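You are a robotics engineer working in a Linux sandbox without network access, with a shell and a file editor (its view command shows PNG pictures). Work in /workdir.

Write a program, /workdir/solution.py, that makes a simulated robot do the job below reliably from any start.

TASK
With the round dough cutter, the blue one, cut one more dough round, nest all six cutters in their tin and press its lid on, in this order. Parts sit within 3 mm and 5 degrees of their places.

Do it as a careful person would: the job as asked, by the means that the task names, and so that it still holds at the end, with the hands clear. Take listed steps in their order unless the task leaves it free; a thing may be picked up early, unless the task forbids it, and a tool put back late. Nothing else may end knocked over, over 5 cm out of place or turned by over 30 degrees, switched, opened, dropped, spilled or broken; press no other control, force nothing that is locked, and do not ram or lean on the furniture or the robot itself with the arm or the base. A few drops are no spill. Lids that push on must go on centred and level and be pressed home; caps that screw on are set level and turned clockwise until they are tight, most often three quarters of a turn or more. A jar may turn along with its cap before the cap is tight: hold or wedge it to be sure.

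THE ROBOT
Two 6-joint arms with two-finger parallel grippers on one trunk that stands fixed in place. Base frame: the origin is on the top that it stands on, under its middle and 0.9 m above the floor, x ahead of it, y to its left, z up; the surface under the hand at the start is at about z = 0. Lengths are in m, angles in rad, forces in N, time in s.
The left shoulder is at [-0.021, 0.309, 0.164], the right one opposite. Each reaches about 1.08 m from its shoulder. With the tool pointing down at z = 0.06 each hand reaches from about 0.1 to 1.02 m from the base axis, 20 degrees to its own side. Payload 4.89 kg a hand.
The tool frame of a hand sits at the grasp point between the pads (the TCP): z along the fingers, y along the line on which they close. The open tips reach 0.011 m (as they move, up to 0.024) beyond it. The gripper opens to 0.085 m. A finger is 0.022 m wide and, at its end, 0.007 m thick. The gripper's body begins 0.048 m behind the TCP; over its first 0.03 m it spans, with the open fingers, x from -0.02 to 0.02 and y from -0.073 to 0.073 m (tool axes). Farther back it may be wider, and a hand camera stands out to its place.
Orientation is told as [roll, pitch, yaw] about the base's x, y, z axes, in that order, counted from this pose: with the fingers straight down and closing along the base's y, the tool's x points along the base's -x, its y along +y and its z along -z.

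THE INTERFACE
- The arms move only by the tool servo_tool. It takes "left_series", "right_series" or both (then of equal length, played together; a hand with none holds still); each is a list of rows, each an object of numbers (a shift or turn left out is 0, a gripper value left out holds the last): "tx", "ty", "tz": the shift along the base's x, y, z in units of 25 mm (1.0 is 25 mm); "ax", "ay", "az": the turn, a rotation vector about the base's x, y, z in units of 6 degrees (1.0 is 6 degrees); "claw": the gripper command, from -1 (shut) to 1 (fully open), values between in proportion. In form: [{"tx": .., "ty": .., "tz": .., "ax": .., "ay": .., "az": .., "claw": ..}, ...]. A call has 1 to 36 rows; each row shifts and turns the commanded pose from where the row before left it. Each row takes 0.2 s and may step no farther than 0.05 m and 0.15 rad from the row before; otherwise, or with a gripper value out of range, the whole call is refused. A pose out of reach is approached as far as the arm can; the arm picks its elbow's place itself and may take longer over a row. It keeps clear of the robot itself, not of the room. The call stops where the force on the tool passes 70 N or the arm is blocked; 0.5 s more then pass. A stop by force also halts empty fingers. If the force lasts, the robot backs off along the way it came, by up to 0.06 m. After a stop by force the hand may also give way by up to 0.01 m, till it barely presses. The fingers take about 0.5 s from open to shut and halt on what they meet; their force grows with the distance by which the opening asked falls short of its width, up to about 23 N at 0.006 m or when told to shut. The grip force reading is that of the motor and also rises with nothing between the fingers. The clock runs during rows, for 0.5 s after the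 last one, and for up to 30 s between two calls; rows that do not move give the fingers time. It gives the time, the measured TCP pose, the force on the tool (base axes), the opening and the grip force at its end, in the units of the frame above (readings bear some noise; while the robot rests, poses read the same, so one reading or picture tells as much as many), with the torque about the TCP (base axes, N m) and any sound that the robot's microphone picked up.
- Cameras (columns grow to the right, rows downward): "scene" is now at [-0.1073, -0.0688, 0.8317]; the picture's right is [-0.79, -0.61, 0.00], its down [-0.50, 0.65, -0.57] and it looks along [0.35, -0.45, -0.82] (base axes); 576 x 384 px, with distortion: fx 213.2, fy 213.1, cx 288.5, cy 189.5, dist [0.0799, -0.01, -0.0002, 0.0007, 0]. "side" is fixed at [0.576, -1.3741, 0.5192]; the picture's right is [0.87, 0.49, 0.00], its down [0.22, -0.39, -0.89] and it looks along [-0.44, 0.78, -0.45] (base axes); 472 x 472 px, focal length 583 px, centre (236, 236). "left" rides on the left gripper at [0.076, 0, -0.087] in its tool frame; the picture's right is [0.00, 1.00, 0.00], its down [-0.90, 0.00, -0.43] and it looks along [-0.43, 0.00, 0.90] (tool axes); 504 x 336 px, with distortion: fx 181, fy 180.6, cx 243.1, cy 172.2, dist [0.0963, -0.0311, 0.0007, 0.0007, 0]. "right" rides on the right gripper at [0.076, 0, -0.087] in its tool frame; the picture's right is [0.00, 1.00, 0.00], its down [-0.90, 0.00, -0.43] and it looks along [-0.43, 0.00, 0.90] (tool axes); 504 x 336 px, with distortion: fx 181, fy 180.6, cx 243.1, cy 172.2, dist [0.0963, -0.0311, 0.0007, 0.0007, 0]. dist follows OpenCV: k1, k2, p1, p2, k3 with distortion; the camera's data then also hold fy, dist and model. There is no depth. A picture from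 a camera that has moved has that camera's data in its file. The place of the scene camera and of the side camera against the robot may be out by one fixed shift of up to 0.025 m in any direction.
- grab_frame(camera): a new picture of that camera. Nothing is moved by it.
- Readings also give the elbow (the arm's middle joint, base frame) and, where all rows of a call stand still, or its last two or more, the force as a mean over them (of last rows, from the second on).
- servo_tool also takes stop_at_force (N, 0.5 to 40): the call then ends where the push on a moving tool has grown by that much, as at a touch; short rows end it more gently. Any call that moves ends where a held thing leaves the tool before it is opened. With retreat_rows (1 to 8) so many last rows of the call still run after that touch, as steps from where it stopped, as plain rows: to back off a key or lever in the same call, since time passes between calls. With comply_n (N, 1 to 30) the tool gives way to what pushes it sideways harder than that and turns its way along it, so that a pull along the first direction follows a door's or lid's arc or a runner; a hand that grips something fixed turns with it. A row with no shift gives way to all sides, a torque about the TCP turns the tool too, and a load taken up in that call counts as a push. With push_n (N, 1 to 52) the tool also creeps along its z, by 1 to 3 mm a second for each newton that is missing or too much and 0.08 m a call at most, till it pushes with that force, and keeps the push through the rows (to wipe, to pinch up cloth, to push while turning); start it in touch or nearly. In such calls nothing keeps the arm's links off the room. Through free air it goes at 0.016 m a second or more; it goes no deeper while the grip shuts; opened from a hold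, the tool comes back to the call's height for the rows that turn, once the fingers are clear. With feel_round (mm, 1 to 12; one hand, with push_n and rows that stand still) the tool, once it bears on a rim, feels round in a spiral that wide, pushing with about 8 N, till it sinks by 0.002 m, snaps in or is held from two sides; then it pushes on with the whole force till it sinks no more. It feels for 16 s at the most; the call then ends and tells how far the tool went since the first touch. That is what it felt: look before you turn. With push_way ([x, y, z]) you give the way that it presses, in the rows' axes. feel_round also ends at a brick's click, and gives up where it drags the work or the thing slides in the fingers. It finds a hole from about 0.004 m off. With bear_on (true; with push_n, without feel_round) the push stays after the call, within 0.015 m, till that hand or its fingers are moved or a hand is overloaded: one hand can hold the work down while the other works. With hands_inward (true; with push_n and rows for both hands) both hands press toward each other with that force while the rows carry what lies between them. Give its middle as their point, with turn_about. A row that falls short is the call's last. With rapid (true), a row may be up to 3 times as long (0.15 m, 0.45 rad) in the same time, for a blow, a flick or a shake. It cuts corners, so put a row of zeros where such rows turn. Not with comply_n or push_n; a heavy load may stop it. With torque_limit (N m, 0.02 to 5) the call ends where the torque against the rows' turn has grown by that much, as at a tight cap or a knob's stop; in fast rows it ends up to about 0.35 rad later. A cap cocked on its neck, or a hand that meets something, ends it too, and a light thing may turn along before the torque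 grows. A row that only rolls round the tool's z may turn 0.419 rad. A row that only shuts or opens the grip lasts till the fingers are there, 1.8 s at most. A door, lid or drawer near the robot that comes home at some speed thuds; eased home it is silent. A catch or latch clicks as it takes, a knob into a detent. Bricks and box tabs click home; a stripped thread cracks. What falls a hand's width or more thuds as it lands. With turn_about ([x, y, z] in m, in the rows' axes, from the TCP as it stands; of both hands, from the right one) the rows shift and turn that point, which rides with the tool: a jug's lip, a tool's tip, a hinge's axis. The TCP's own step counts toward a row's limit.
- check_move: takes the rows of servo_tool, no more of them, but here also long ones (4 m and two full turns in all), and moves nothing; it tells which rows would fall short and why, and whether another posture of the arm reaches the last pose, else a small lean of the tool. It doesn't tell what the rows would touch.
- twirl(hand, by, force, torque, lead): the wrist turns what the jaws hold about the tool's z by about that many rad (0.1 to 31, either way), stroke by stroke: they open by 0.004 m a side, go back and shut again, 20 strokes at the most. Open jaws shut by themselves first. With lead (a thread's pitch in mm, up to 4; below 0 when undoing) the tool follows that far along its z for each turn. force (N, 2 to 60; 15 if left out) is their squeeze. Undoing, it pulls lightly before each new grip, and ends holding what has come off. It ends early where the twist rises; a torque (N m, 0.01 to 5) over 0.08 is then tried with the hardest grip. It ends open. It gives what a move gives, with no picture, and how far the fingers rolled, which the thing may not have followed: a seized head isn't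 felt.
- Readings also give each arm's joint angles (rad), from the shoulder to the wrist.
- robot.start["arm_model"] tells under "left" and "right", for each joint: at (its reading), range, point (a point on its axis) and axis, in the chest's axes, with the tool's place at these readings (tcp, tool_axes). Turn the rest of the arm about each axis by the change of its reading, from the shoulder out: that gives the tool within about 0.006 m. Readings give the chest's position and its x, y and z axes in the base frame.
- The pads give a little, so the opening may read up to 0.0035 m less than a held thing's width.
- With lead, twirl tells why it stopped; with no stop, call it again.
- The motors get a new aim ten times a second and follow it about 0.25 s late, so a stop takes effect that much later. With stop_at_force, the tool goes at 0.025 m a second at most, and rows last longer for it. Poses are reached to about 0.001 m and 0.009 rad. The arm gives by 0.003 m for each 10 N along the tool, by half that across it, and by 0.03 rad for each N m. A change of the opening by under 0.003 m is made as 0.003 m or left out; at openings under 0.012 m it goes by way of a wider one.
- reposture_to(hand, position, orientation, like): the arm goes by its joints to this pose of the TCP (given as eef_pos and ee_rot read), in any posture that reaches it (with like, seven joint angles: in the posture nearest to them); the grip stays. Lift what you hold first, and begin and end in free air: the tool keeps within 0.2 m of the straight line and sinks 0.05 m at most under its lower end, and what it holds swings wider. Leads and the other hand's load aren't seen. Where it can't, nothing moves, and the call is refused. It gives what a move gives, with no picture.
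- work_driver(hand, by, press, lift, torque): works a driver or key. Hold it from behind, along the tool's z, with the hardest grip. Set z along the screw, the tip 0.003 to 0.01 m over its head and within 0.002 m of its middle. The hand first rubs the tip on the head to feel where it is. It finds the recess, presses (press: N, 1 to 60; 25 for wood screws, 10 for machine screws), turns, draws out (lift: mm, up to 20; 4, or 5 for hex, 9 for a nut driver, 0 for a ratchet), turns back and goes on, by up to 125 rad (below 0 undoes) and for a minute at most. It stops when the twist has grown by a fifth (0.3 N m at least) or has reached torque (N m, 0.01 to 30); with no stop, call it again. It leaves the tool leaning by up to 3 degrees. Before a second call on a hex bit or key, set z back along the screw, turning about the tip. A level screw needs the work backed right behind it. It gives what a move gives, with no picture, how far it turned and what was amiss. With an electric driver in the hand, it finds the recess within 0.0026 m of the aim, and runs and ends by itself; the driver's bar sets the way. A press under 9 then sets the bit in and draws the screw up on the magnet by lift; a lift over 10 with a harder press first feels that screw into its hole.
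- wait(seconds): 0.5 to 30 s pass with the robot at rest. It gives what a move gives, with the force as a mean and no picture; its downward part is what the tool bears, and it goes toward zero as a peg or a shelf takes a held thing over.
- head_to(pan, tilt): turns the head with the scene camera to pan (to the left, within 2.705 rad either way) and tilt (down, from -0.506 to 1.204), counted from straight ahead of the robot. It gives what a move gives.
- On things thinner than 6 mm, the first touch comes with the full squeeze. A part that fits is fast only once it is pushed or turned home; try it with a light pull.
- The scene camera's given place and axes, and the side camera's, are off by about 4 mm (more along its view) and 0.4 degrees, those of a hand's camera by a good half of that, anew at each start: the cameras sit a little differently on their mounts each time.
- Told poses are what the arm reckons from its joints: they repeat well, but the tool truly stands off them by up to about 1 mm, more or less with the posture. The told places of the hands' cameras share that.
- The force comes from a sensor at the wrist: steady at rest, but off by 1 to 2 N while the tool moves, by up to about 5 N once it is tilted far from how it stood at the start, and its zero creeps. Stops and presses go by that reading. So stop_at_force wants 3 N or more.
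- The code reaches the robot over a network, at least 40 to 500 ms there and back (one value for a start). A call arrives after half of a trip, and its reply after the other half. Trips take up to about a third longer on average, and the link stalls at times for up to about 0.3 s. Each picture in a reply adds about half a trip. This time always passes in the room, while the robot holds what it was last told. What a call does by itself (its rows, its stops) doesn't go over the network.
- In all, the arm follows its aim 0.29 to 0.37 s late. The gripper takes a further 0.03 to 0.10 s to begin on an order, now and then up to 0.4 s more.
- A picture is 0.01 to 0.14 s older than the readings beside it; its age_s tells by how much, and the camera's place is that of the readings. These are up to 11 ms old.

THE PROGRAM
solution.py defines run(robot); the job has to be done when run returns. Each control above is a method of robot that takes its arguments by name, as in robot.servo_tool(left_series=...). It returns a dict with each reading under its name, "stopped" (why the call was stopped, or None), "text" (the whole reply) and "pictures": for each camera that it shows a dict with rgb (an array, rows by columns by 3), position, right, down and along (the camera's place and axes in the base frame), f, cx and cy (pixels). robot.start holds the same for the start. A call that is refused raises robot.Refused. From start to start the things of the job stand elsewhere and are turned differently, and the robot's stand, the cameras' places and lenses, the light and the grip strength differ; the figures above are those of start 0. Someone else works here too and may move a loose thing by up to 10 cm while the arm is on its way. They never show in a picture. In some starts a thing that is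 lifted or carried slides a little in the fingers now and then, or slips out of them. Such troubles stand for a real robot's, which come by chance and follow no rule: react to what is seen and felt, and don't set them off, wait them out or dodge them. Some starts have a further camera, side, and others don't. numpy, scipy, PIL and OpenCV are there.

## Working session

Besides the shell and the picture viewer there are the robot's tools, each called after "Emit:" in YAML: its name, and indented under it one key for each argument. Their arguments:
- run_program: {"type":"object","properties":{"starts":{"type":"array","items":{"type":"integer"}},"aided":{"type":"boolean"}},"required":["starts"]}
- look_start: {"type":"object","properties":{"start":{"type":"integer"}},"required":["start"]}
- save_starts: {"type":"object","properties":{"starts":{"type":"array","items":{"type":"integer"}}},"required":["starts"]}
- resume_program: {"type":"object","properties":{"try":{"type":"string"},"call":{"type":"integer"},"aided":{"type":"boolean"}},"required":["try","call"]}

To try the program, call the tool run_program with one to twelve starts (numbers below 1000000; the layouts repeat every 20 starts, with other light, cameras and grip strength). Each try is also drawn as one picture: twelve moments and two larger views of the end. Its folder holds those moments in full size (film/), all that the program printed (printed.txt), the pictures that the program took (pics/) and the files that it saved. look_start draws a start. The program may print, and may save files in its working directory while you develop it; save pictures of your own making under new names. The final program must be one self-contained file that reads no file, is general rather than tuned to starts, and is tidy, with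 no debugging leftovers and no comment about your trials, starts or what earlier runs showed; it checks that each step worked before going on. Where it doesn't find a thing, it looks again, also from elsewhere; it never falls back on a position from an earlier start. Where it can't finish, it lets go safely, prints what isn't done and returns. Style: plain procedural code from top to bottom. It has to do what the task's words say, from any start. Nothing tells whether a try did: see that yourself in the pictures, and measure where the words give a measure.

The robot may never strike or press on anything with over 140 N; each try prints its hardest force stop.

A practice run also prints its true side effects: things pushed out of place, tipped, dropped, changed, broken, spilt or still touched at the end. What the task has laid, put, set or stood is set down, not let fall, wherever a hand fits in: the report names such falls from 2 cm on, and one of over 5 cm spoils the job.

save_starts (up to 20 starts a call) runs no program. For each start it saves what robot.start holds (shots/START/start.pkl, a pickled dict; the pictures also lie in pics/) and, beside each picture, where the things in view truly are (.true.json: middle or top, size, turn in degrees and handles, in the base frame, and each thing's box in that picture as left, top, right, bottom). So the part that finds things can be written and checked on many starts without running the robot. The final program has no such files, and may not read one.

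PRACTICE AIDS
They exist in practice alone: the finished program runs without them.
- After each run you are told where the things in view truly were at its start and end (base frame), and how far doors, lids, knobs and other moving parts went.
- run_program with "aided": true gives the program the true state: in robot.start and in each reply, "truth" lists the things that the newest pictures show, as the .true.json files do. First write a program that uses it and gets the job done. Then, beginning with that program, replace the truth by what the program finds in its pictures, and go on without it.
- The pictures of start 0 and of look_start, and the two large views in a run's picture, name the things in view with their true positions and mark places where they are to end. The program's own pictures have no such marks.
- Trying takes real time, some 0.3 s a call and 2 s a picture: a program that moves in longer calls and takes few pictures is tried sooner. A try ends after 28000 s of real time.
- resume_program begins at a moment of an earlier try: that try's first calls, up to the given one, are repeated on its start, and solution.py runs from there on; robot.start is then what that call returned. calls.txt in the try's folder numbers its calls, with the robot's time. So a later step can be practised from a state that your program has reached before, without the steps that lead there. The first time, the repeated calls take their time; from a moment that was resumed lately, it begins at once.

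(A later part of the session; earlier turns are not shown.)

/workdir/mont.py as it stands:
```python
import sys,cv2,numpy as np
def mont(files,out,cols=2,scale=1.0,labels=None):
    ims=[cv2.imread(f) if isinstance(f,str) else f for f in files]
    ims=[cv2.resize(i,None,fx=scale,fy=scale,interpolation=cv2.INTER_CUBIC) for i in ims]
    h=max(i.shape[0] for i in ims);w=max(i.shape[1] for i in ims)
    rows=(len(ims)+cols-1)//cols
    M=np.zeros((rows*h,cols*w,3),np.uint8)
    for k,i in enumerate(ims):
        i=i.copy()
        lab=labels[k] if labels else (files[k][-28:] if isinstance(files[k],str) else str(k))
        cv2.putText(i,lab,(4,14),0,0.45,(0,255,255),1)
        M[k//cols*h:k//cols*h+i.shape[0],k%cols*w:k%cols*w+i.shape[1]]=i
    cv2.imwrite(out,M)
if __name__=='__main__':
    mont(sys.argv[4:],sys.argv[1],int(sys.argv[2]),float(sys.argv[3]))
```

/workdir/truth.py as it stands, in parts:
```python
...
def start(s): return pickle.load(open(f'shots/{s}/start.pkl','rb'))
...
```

View /workdir/v/a.png

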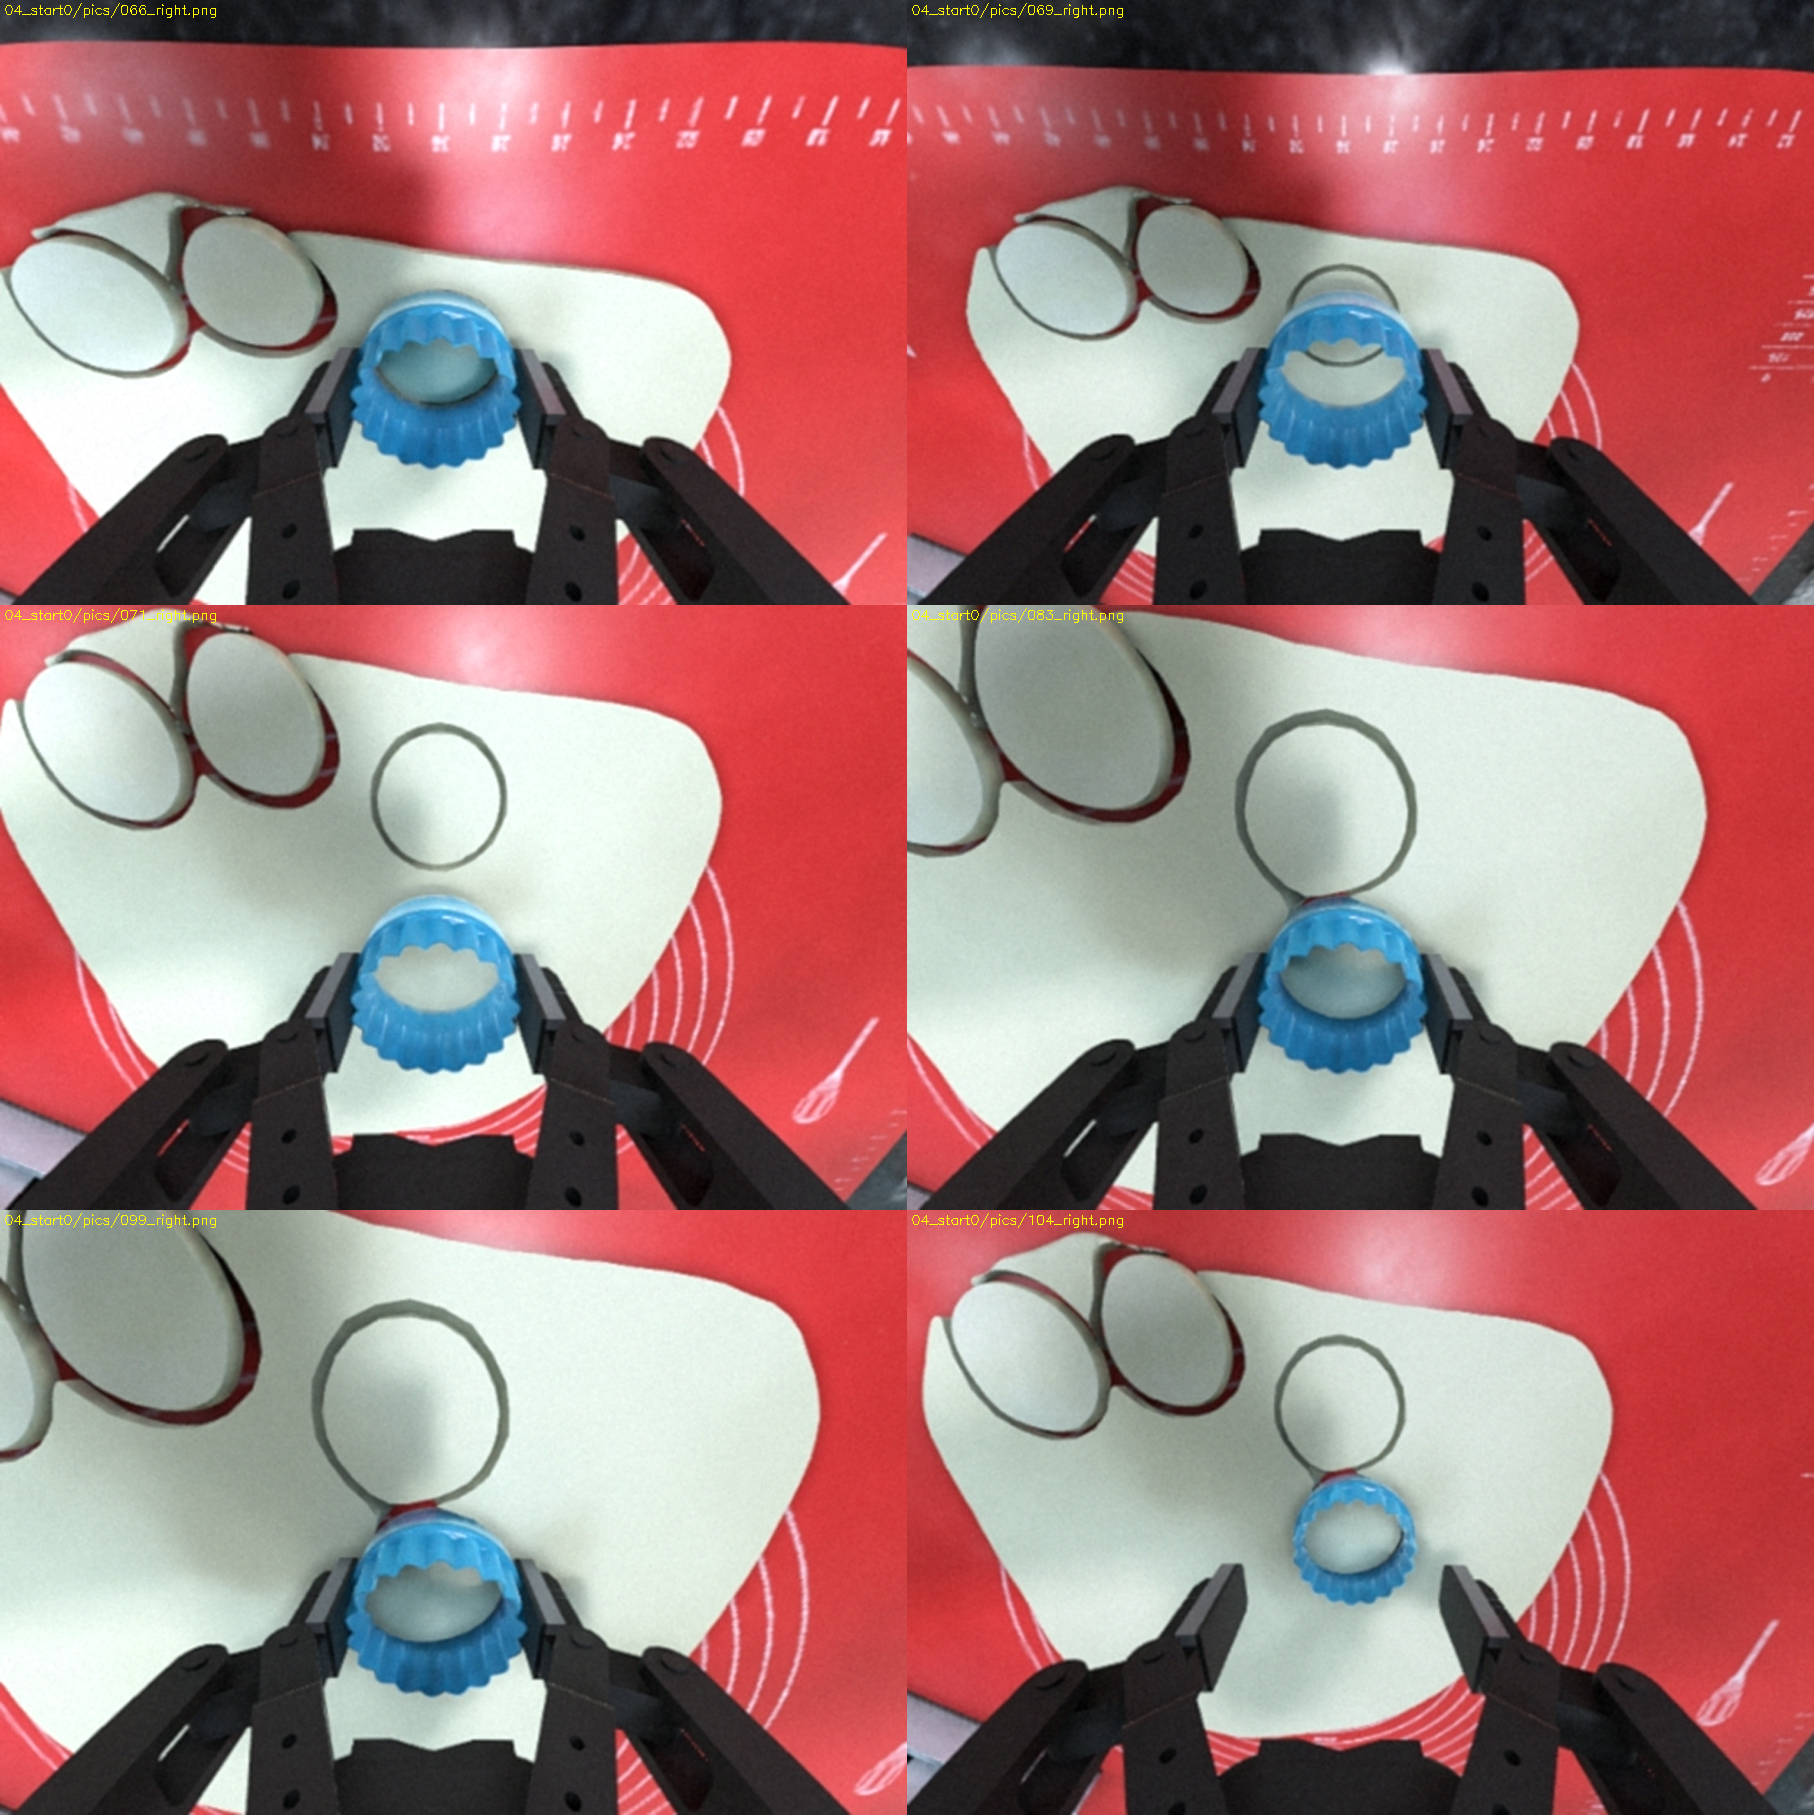

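```bash
cd /workdir; cat > lib0.py <<'E'
import math, pickle, time
import numpy as np, cv2
from scipy.spatial.transform import Rotation as Rot
class S: pass
st=S()
def init(robot):
    st.robot=robot; st.last=robot.start; st.cmd={h:pose(h) for h in('left','right')}
def pose(h):
    return np.array(st.last[h+'_eef_pos']), Rot.from_euler('xyz',st.last[h+'_ee_rot'])
def rows_to(h,p,yaw=None,rot=None,claw=None,step=0.03,astep=0.12):
    p0,r0=st.cmd[h]
    r1=r0 if (yaw is None and rot is None) else (rot if rot is not None else Rot.from_euler('z',yaw))
    d=np.array(p)-p0; w=(r1*r0.inv()).as_rotvec()
    n=max(1,math.ceil(np.linalg.norm(d)/step),math.ceil(np.linalg.norm(w)/astep))
    d=d/n/0.025; w=w/n/math.radians(6)
    r=dict(tx=d[0],ty=d[1],tz=d[2],ax=w[0],ay=w[1],az=w[2])
    if claw is not None: r['claw']=claw
    return [{k:float(v) for k,v in r.items()} for _ in range(n)]
def brief(h,r,tag=''):
    print(tag,'t',r['clock'],'cmd',st.cmd[h][0].round(4).tolist(),'p',r[h+'_eef_pos'],'r',r[h+'_ee_rot'],'F',r[h+'_force'],'w',r[h+'_width'],'g',r[h+'_gripper_force'],r['stopped'] or '')
    known=('clock','left_','right_','chest','head pan','right joints allow','left joints allow')
    for l in r['text'].split('\n'):
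        if not l.startswith(known): print('      >>',l)
def servo(h,rows,tag='',**kw):
    for i in range(0,len(rows),36):
        st.last=st.robot.servo_tool(**{h+'_series':rows[i:i+36]},**kw)
        p,r=st.cmd[h]
        for w in rows[i:i+36]:
            p=p+0.025*np.array([w.get(k,0) for k in('tx','ty','tz')]); r=Rot.from_rotvec(math.radians(6)*np.array([w.get(k,0) for k in('ax','ay','az')]))*r
        st.cmd[h]=(p,r)
        if st.last['stopped']: st.cmd[h]=pose(h)
        brief(h,st.last,tag)
        if st.last['stopped']: break
    return st.last
def move(h,p,yaw=None,rot=None,claw=None,step=0.03,tag='',**kw):
    return servo(h,rows_to(h,p,yaw,rot,claw,step),tag,**kw)
def snap(cam,name):
    r=st.robot.grab_frame(camera=cam)
    pic=r['pictures'][cam]
    pickle.dump(dict(pic=pic,truth=r.get('truth'),last={k:v for k,v in st.last.items() if k not in('pictures',)}),open(f'{name}.pkl','wb'))
    return r
def find(T,name):
    for t in T:
        if t['name']==name: return t
def claw(w): return float(np.clip(w/0.085*2-1,-1,1))
def grip(h,w,n=3,tag='grip'): return servo(h,[dict(claw=claw(w))]*n,tag)
def tr(*ns,cam='right'):
    T=st.robot.grab_frame(camera=cam)['truth']
    for t in T:
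        if any(n in t['name'] for n in ns): print('     ',t['name'],t['centre'],t.get('tilt'),t.get('foot_top_z',t.get('top_z')))
    return T
E
cat lib0.py > solution.py; cat >> solution.py <<'E'
def run(robot):
    init(robot)
    h='right'
    move(h,[0.36,-0.5,0.15],0.0)
    move(h,[0.36,-0.26,0.15],0.0)
    move(h,[0.302,-0.232,0.09],0.0,claw=claw(0.072))
    move(h,[0.302,-0.232,0.038],0.0); D=('round dough','dough round','dough sheet','scrap'); tr(*D)
    grip(h,0.0,5); tr(*D)
    move(h,[0.302,-0.232,0.020],0.0,step=0.002,stop_at_force=15); tr(*D)
    servo(h,[{}]*3)
    servo(h,[dict(tz=0.001/0.025)]); 
    move(h,[0.302,-0.232,0.08],0.0,step=0.004); tr(*D)
    move(h,[0.36,-0.232,0.08],0.0); tr(*D)
    robot.wait(seconds=3); tr(*D)
E
```

```text
(no output)
```

Emit:
run_program:
  starts: [0]
  aided: true

```text
start 0: the program ran to its end; ended at 24 s after 17 calls; force stops 0; side effects: cutter is still touched; picture: runs/005_start0/film.png
truly, at the start (base frame, m): round dough cutter middle [0.302, -0.232, 0.025], turned -83.0 degrees; dough sheet middle [0.389, -0.266, 0.004]; cutter tin middle [0.181, -0.687, 0.022], turned -93.0 degrees; giant dough cutter middle [0.03, -0.761, 0.017], turned 172.0 degrees; wide dough cutter middle [0.162, -0.815, 0.017], turned -90.0 degrees; large dough cutter middle [0.213, -0.921, 0.017], turned 175.0 degrees; small dough cutter middle [0.324, -0.638, 0.017], turned -102.0 degrees; tiny dough cutter middle [0.306, -0.715, 0.017], turned -78.0 degrees; cutter tin lid middle [0.059, -0.973, 0.019], turned 19.0 degrees; serving plate middle [0.45, -0.83, 0.01], turned -90.0 degrees; mug middle [0.51, -0.985, 0.048], turned -150.0 degrees; silicone baking mat middle [0.45, -0.25, 0.0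], its own corners [[0.199, 0.1, 0.0], [0.198, -0.6, 0.0], [0.701, -0.6, 0.0], [0.702, 0.1, 0.0]], 99% lying open; rolling pin middle [0.43, 0.19, 0.028], turned 2.0 degrees; kitchen scale middle [0.32, -1.07, 0.009], turned -90.0 degrees; measuring jug middle [0.64, -0.815, 0.073], turned -120.0 degrees; kettle lid middle [0.715, -1.017, 0.215], turned to -0.0 degrees (shut 0.0, open 82.0)
truly, at the end (base frame, m): round dough cutter middle [0.36, -0.234, 0.069], turned -83.0 degrees; dough sheet middle [0.392, -0.27, 0.007]; cutter tin middle [0.181, -0.687, 0.022], turned -93.0 degrees; giant dough cutter middle [0.03, -0.761, 0.017], turned 172.0 degrees; wide dough cutter middle [0.162, -0.815, 0.017], turned -90.0 degrees; large dough cutter middle [0.213, -0.921, 0.017], turned 175.0 degrees; small dough cutter middle [0.324, -0.638, 0.017], turned -102.0 degrees; tiny dough cutter middle [0.306, -0.715, 0.017], turned -78.0 degrees; cutter tin lid middle [0.059, -0.973, 0.019], turned 19.0 degrees; silicone baking mat middle [0.449, -0.253, 0.0], its own corners [[0.192, 0.09, 0.0], [0.199, -0.599, 0.0], [0.701, -0.6, 0.0], [0.695, 0.1, 0.0]], 100% lying open; dough round middle [0.275, -0.311, 0.006]; dough round middle [0.285, -0.367, 0.005]; dough scrap middle [0.254, -0.348, 0.004]; rolling pin middle [0.43, 0.19, 0.028], turned 2.0 degrees; artificial mandarin plant middle [0.569, -0.518, 0.119], turned -40.0 degrees; oil dish middle [0.79, 0.04, 0.023], turned -90.0 degrees
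truly, parts that move: kettle lid turns from 0 (shut) to 82 (open) degrees: -0 at the start, -0 to -0 on the way, -0 at the end
    dough scrap [0.252, -0.345, 0.004] None 0.007
      dough round [0.284, -0.364, 0.005] None 0.009
grip t 10.6 cmd [0.302, -0.232, 0.038] p [0.3023, -0.2319, 0.0391] r [0.002, 0.0, 0.0] F [-0.3, 0.2, 1.4] w 0.06 g 22.1 
      round dough cutter [0.302, -0.232, 0.025] 0 [0.008, 0.043]
      dough sheet [0.389, -0.266, 0.005] None 0.008
      dough round [0.274, -0.304, 0.006] None 0.015
      dough scrap [0.252, -0.345, 0.004] None 0.007
      dough round [0.284, -0.364, 0.005] None 0.009
 t 13.3 cmd [0.303, -0.2313, 0.028] p [0.303, -0.2313, 0.028] r [0.002, -0.002, 0.0] F [-0.2, 1.0, 2.8] w 0.06 g 22.7 stopped in row 10 (right hand): the force on the tool changed by as much as was asked; the commanded pose now lies on the row's line, as far along as the tool got
      >> stopped in row 10 (right hand): the force on the tool changed by as much as was asked; the commanded pose now lies on the row's line, as far along as the tool got
      round dough cutter [0.303, -0.232, 0.018] 0 [0.001, 0.035]
      dough sheet [0.39, -0.271, 0.005] None 0.018
      dough round [0.275, -0.311, 0.006] None 0.014
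      dough scrap [0.254, -0.348, 0.004] None 0.007
      dough round [0.285, -0.367, 0.005] None 0.009
 t 14.7 cmd [0.303, -0.2313, 0.028] p [0.3027, -0.2326, 0.028] r [0.002, 0.0, 0.0] F [0.1, 0.8, 1.6] w 0.06 g 22.7 
 t 15.6 cmd [0.303, -0.2313, 0.029] p [0.3027, -0.2324, 0.0281] r [0.002, 0.0, 0.0] F [0.0, 0.4, 1.4] w 0.06 g 22.8 
 t 18.9 cmd [0.302, -0.232, 0.08] p [0.3009, -0.2333, 0.0791] r [0.002, 0.0, 0.0] F [0.4, -0.1, 0.3] w 0.06 g 22.4 
      round dough cutter [0.301, -0.234, 0.069] 2 [0.051, 0.087]
      dough sheet [0.389, -0.27, 0.007] None 0.069
      dough round [0.275, -0.311, 0.006] None 0.014
      dough scrap [0.254, -0.348, 0.004] None 0.007
      dough round [0.285, -0.367, 0.005] None 0.009
 t 20.1 cmd [0.36, -0.232, 0.08] p [0.3595, -0.2336, 0.0793] r [0.002, 0.0, 0.0] F [0.0, -0.1, -0.3] w 0.06 g 22.4 
      round dough cutter [0.36, -0.234, 0.069] 2 [0.051, 0.087]
      dough sheet [0.392, -0.27, 0.007] None 0.069
      dough round [0.275, -0.311, 0.006] None 0.014
      dough round [0.285, -0.367, 0.005] None 0.009
      dough scrap [0.254, -0.348, 0.004] None 0.007
      round dough cutter [0.36, -0.234, 0.069] 2 [0.051, 0.087]
      dough sheet [0.392, -0.27, 0.007] None 0.069
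      dough round [0.275, -0.311, 0.006] None 0.014
      dough round [0.285, -0.367, 0.005] None 0.009
      dough scrap [0.254, -0.348, 0.004] None 0.007
```

```bash
cd /workdir; P=runs/005_start0/pics; ls $P/*right.png; head -20 runs/005_start0/printed.txt; python3 mont.py v/a.png 2 1.8 $(ls $P/*_right.png | tail -6)
```

```text
runs/005_start0/pics/000_right.png
runs/005_start0/pics/006_right.png
runs/005_start0/pics/008_right.png
runs/005_start0/pics/011_right.png
runs/005_start0/pics/016_right.png
runs/005_start0/pics/018_right.png
runs/005_start0/pics/020_right.png
 t 3.7 cmd [0.36, -0.5, 0.15] p [0.3604, -0.5005, 0.1505] r [-0.002, -0.001, 0.0] F [0.1, -0.5, 0.6] w 0.0851 g 0.0 
 t 6.2 cmd [0.36, -0.26, 0.15] p [0.3602, -0.26, 0.1506] r [0.0, 0.0, 0.0] F [-0.2, -0.6, 0.0] w 0.0851 g 0.1 
 t 7.5 cmd [0.302, -0.232, 0.09] p [0.3023, -0.232, 0.0907] r [0.0, -0.001, -0.002] F [0.4, -1.3, 0.7] w 0.072 g 0.0 
 t 8.6 cmd [0.302, -0.232, 0.038] p [0.3018, -0.2326, 0.0386] r [0.0, 0.002, 0.0] F [0.0, -0.8, 1.0] w 0.072 g 0.0 
      round dough cutter [0.302, -0.232, 0.025] 0 [0.008, 0.042]
      dough sheet [0.389, -0.266, 0.004] None 0.008
      dough round [0.274, -0.304, 0.006] None 0.015
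      dough scrap [0.252, -0.345, 0.004] None 0.007
      dough round [0.284, -0.364, 0.005] None 0.009
grip t 10.6 cmd [0.302, -0.232, 0.038] p [0.3023, -0.2319, 0.0391] r [0.002, 0.0, 0.0] F [-0.3, 0.2, 1.4] w 0.06 g 22.1 
      round dough cutter [0.302, -0.232, 0.025] 0 [0.008, 0.043]
      dough sheet [0.389, -0.266, 0.005] None 0.008
      dough round [0.274, -0.304, 0.006] None 0.015
      dough scrap [0.252, -0.345, 0.004] None 0.007
      dough round [0.284, -0.364, 0.005] None 0.009
 t 13.3 cmd [0.303, -0.2313, 0.028] p [0.303, -0.2313, 0.028] r [0.002, -0.002, 0.0] F [-0.2, 1.0, 2.8] w 0.06 g 22.7 stopped in row 10 (right hand): the force on the tool changed by as much as was asked; the commanded pose now lies on the row's line, as far along as the tool got
      >> stopped in row 10 (right hand): the force on the tool changed by as much as was asked; the commanded pose now lies on the row's line, as far along as the tool got
      round dough cutter [0.303, -0.232, 0.018] 0 [0.001, 0.035]
      dough sheet [0.39, -0.271, 0.005] None 0.018
      dough round [0.275, -0.311, 0.006] None 0.014
```

View /workdir/v/a.png

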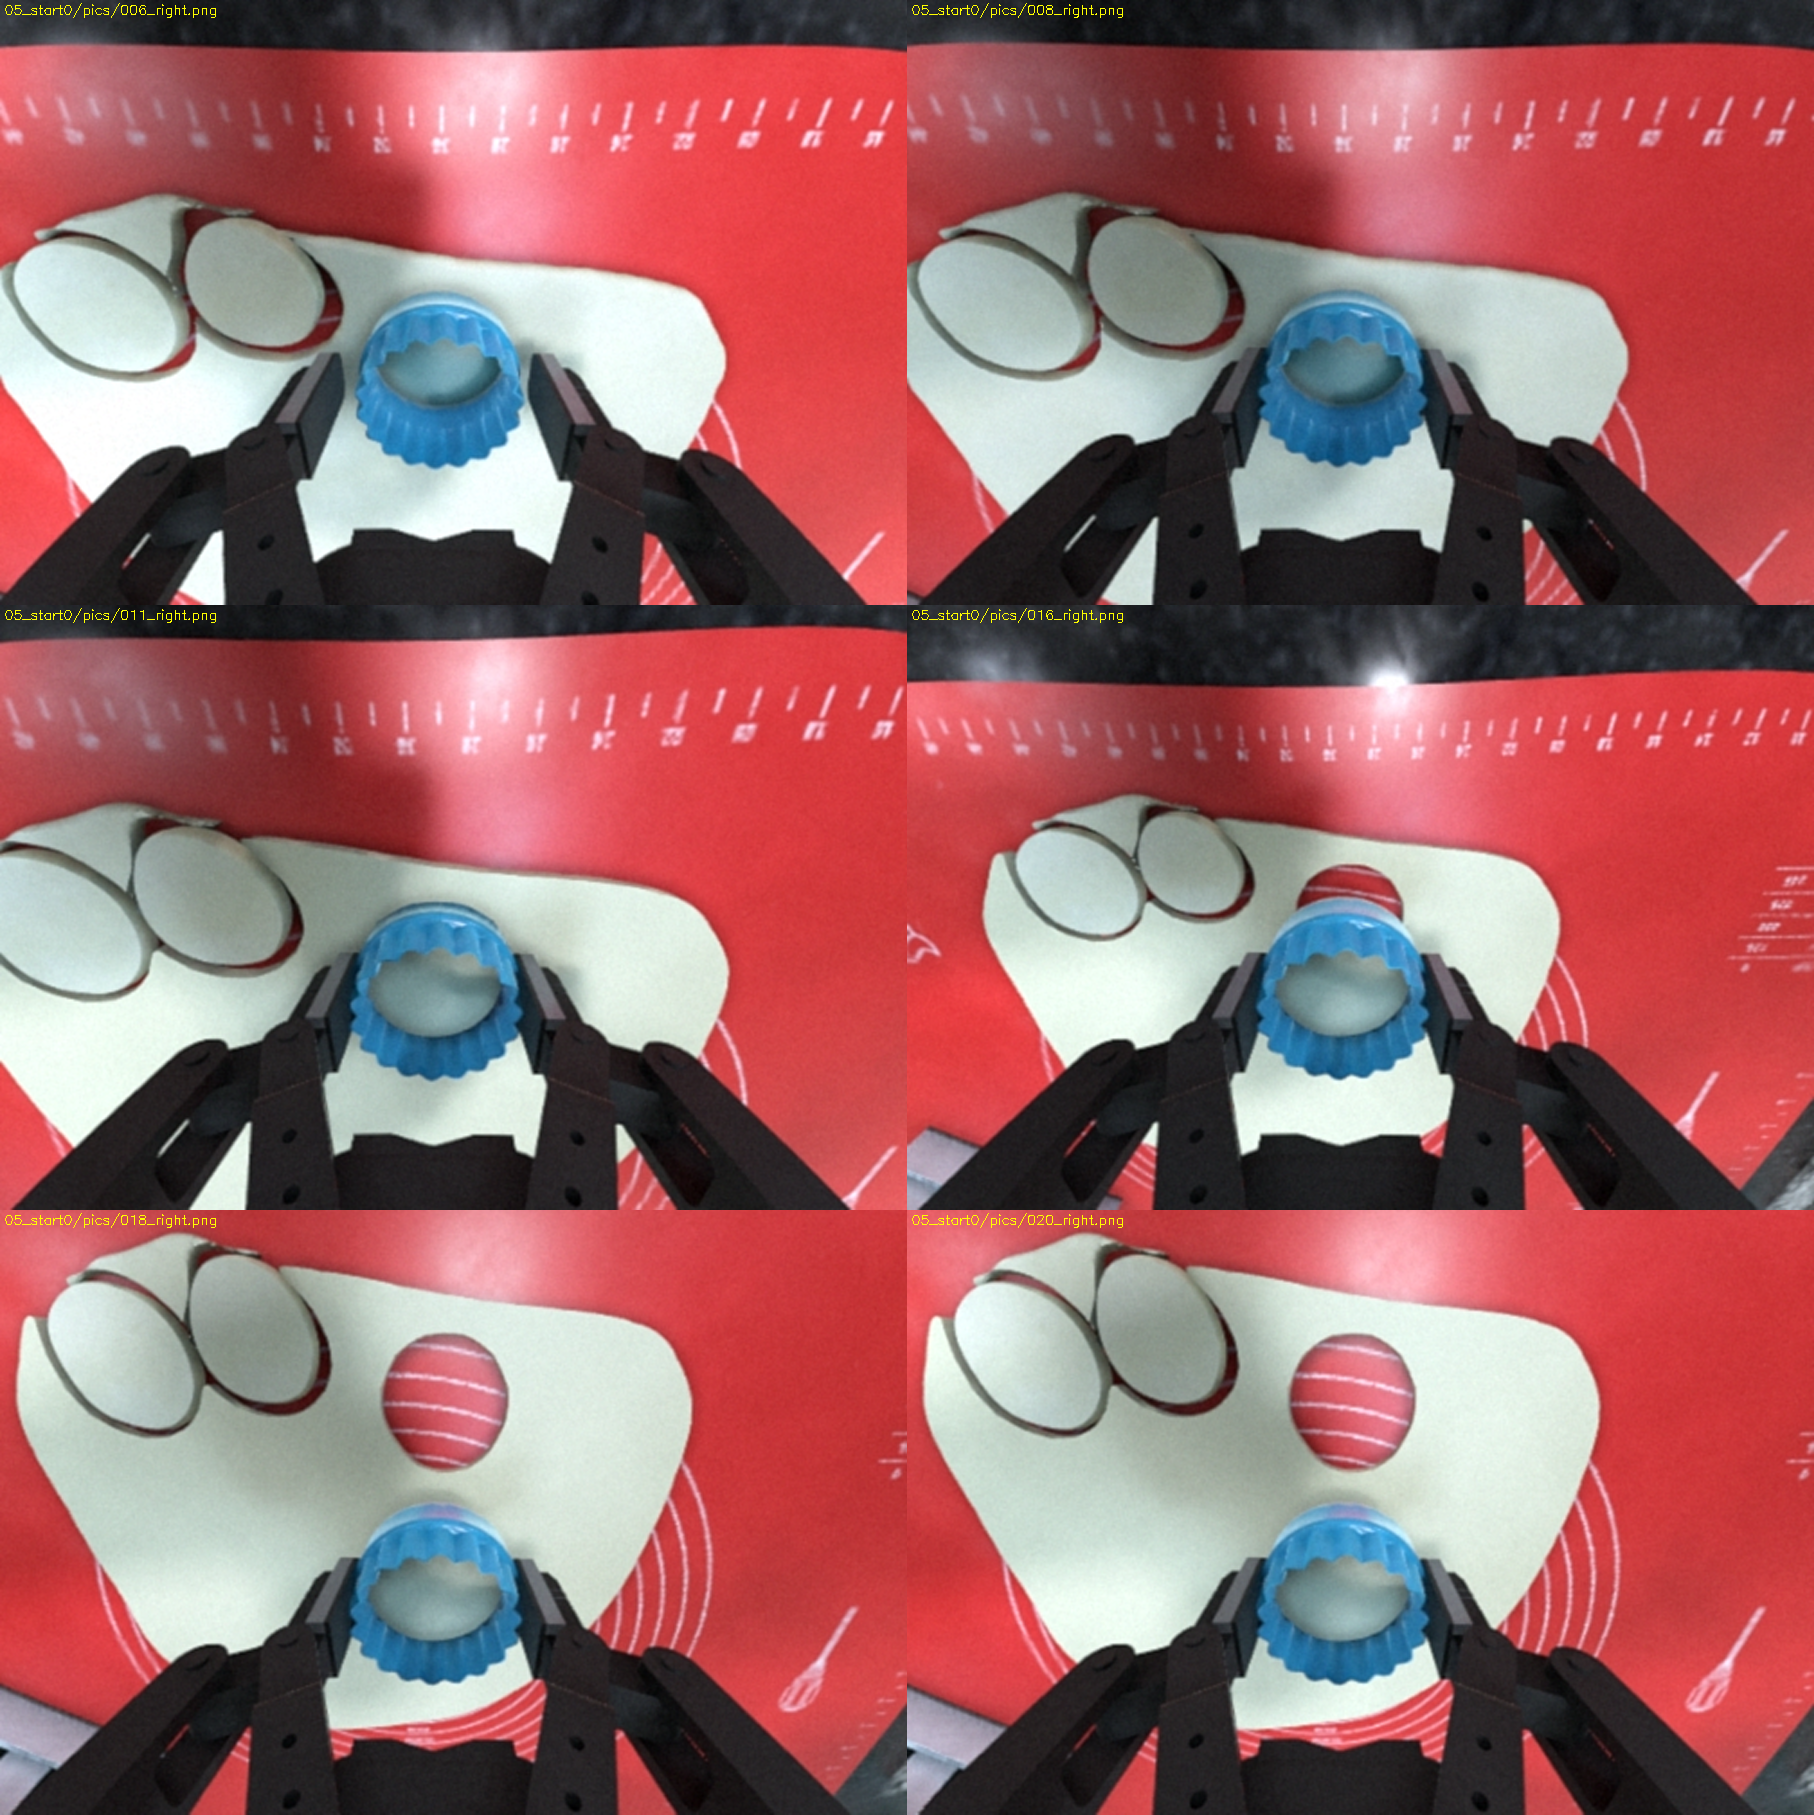

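```bash
cd /workdir; cat lib0.py > solution.py; cat >> solution.py <<'E'
def run(robot):
    init(robot)
    h='right'
    T=robot.start['truth']; c=find(T,'round dough cutter')['centre']; x,y=c[:2]
    var={213.2:0,220.0:1,212.8:2,280.3:3}[robot.start['pictures']['scene']['f']]
    move(h,[0.36,-0.5,0.15],0.0)
    move(h,[0.36,-0.26,0.15],0.0)
    move(h,[x,y,0.09],0.0,claw=claw(0.072))
    move(h,[x,y,0.038],0.0); D=('round dough','dough sheet')
    grip(h,0.0,5); tr(*D)
    if var==0:
        move(h,[x,y,0.024],0.0,step=0.001); tr(*D)
        move(h,[x,y,0.024],0.5);move(h,[x,y,0.024],-0.5);move(h,[x,y,0.024],0.0); tr(*D)
    if var==1:
        move(h,[x,y,0.027],0.0,step=0.001); tr(*D)
        for k in range(2):
            rows=[dict(tx=0.004/0.025)]+[dict(tx=0.004*(math.cos(a+0.785)-math.cos(a))/0.025,ty=0.004*(math.sin(a+0.785)-math.sin(a))/0.025) for a in np.arange(16)*0.785]+[dict(tx=-0.004/0.025)]
            servo(h,rows); tr(*D)
    if var==2:
        move(h,[x,y,0.024],0.0,step=0.02); tr(*D)
    if var==3:
        for i in range(12):
            move(h,[x,y,0.037-0.001*i],0.0,step=0.02); tr(*D)
    move(h,[x,y,0.055],0.0,step=0.003 if var!=2 else 0.05); tr(*D)
    for k in range(2):
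        servo(h,[dict(tz=1.2),dict(tz=-1.2)]*5,rapid=True); tr(*D)
    servo(h,[dict(tz=4),{},{},dict(tz=-4),{}]*3,rapid=True); tr(*D)
    move(h,[0.36,y,0.08],0.0); tr(*D)
E
```

```text
(no output)
```

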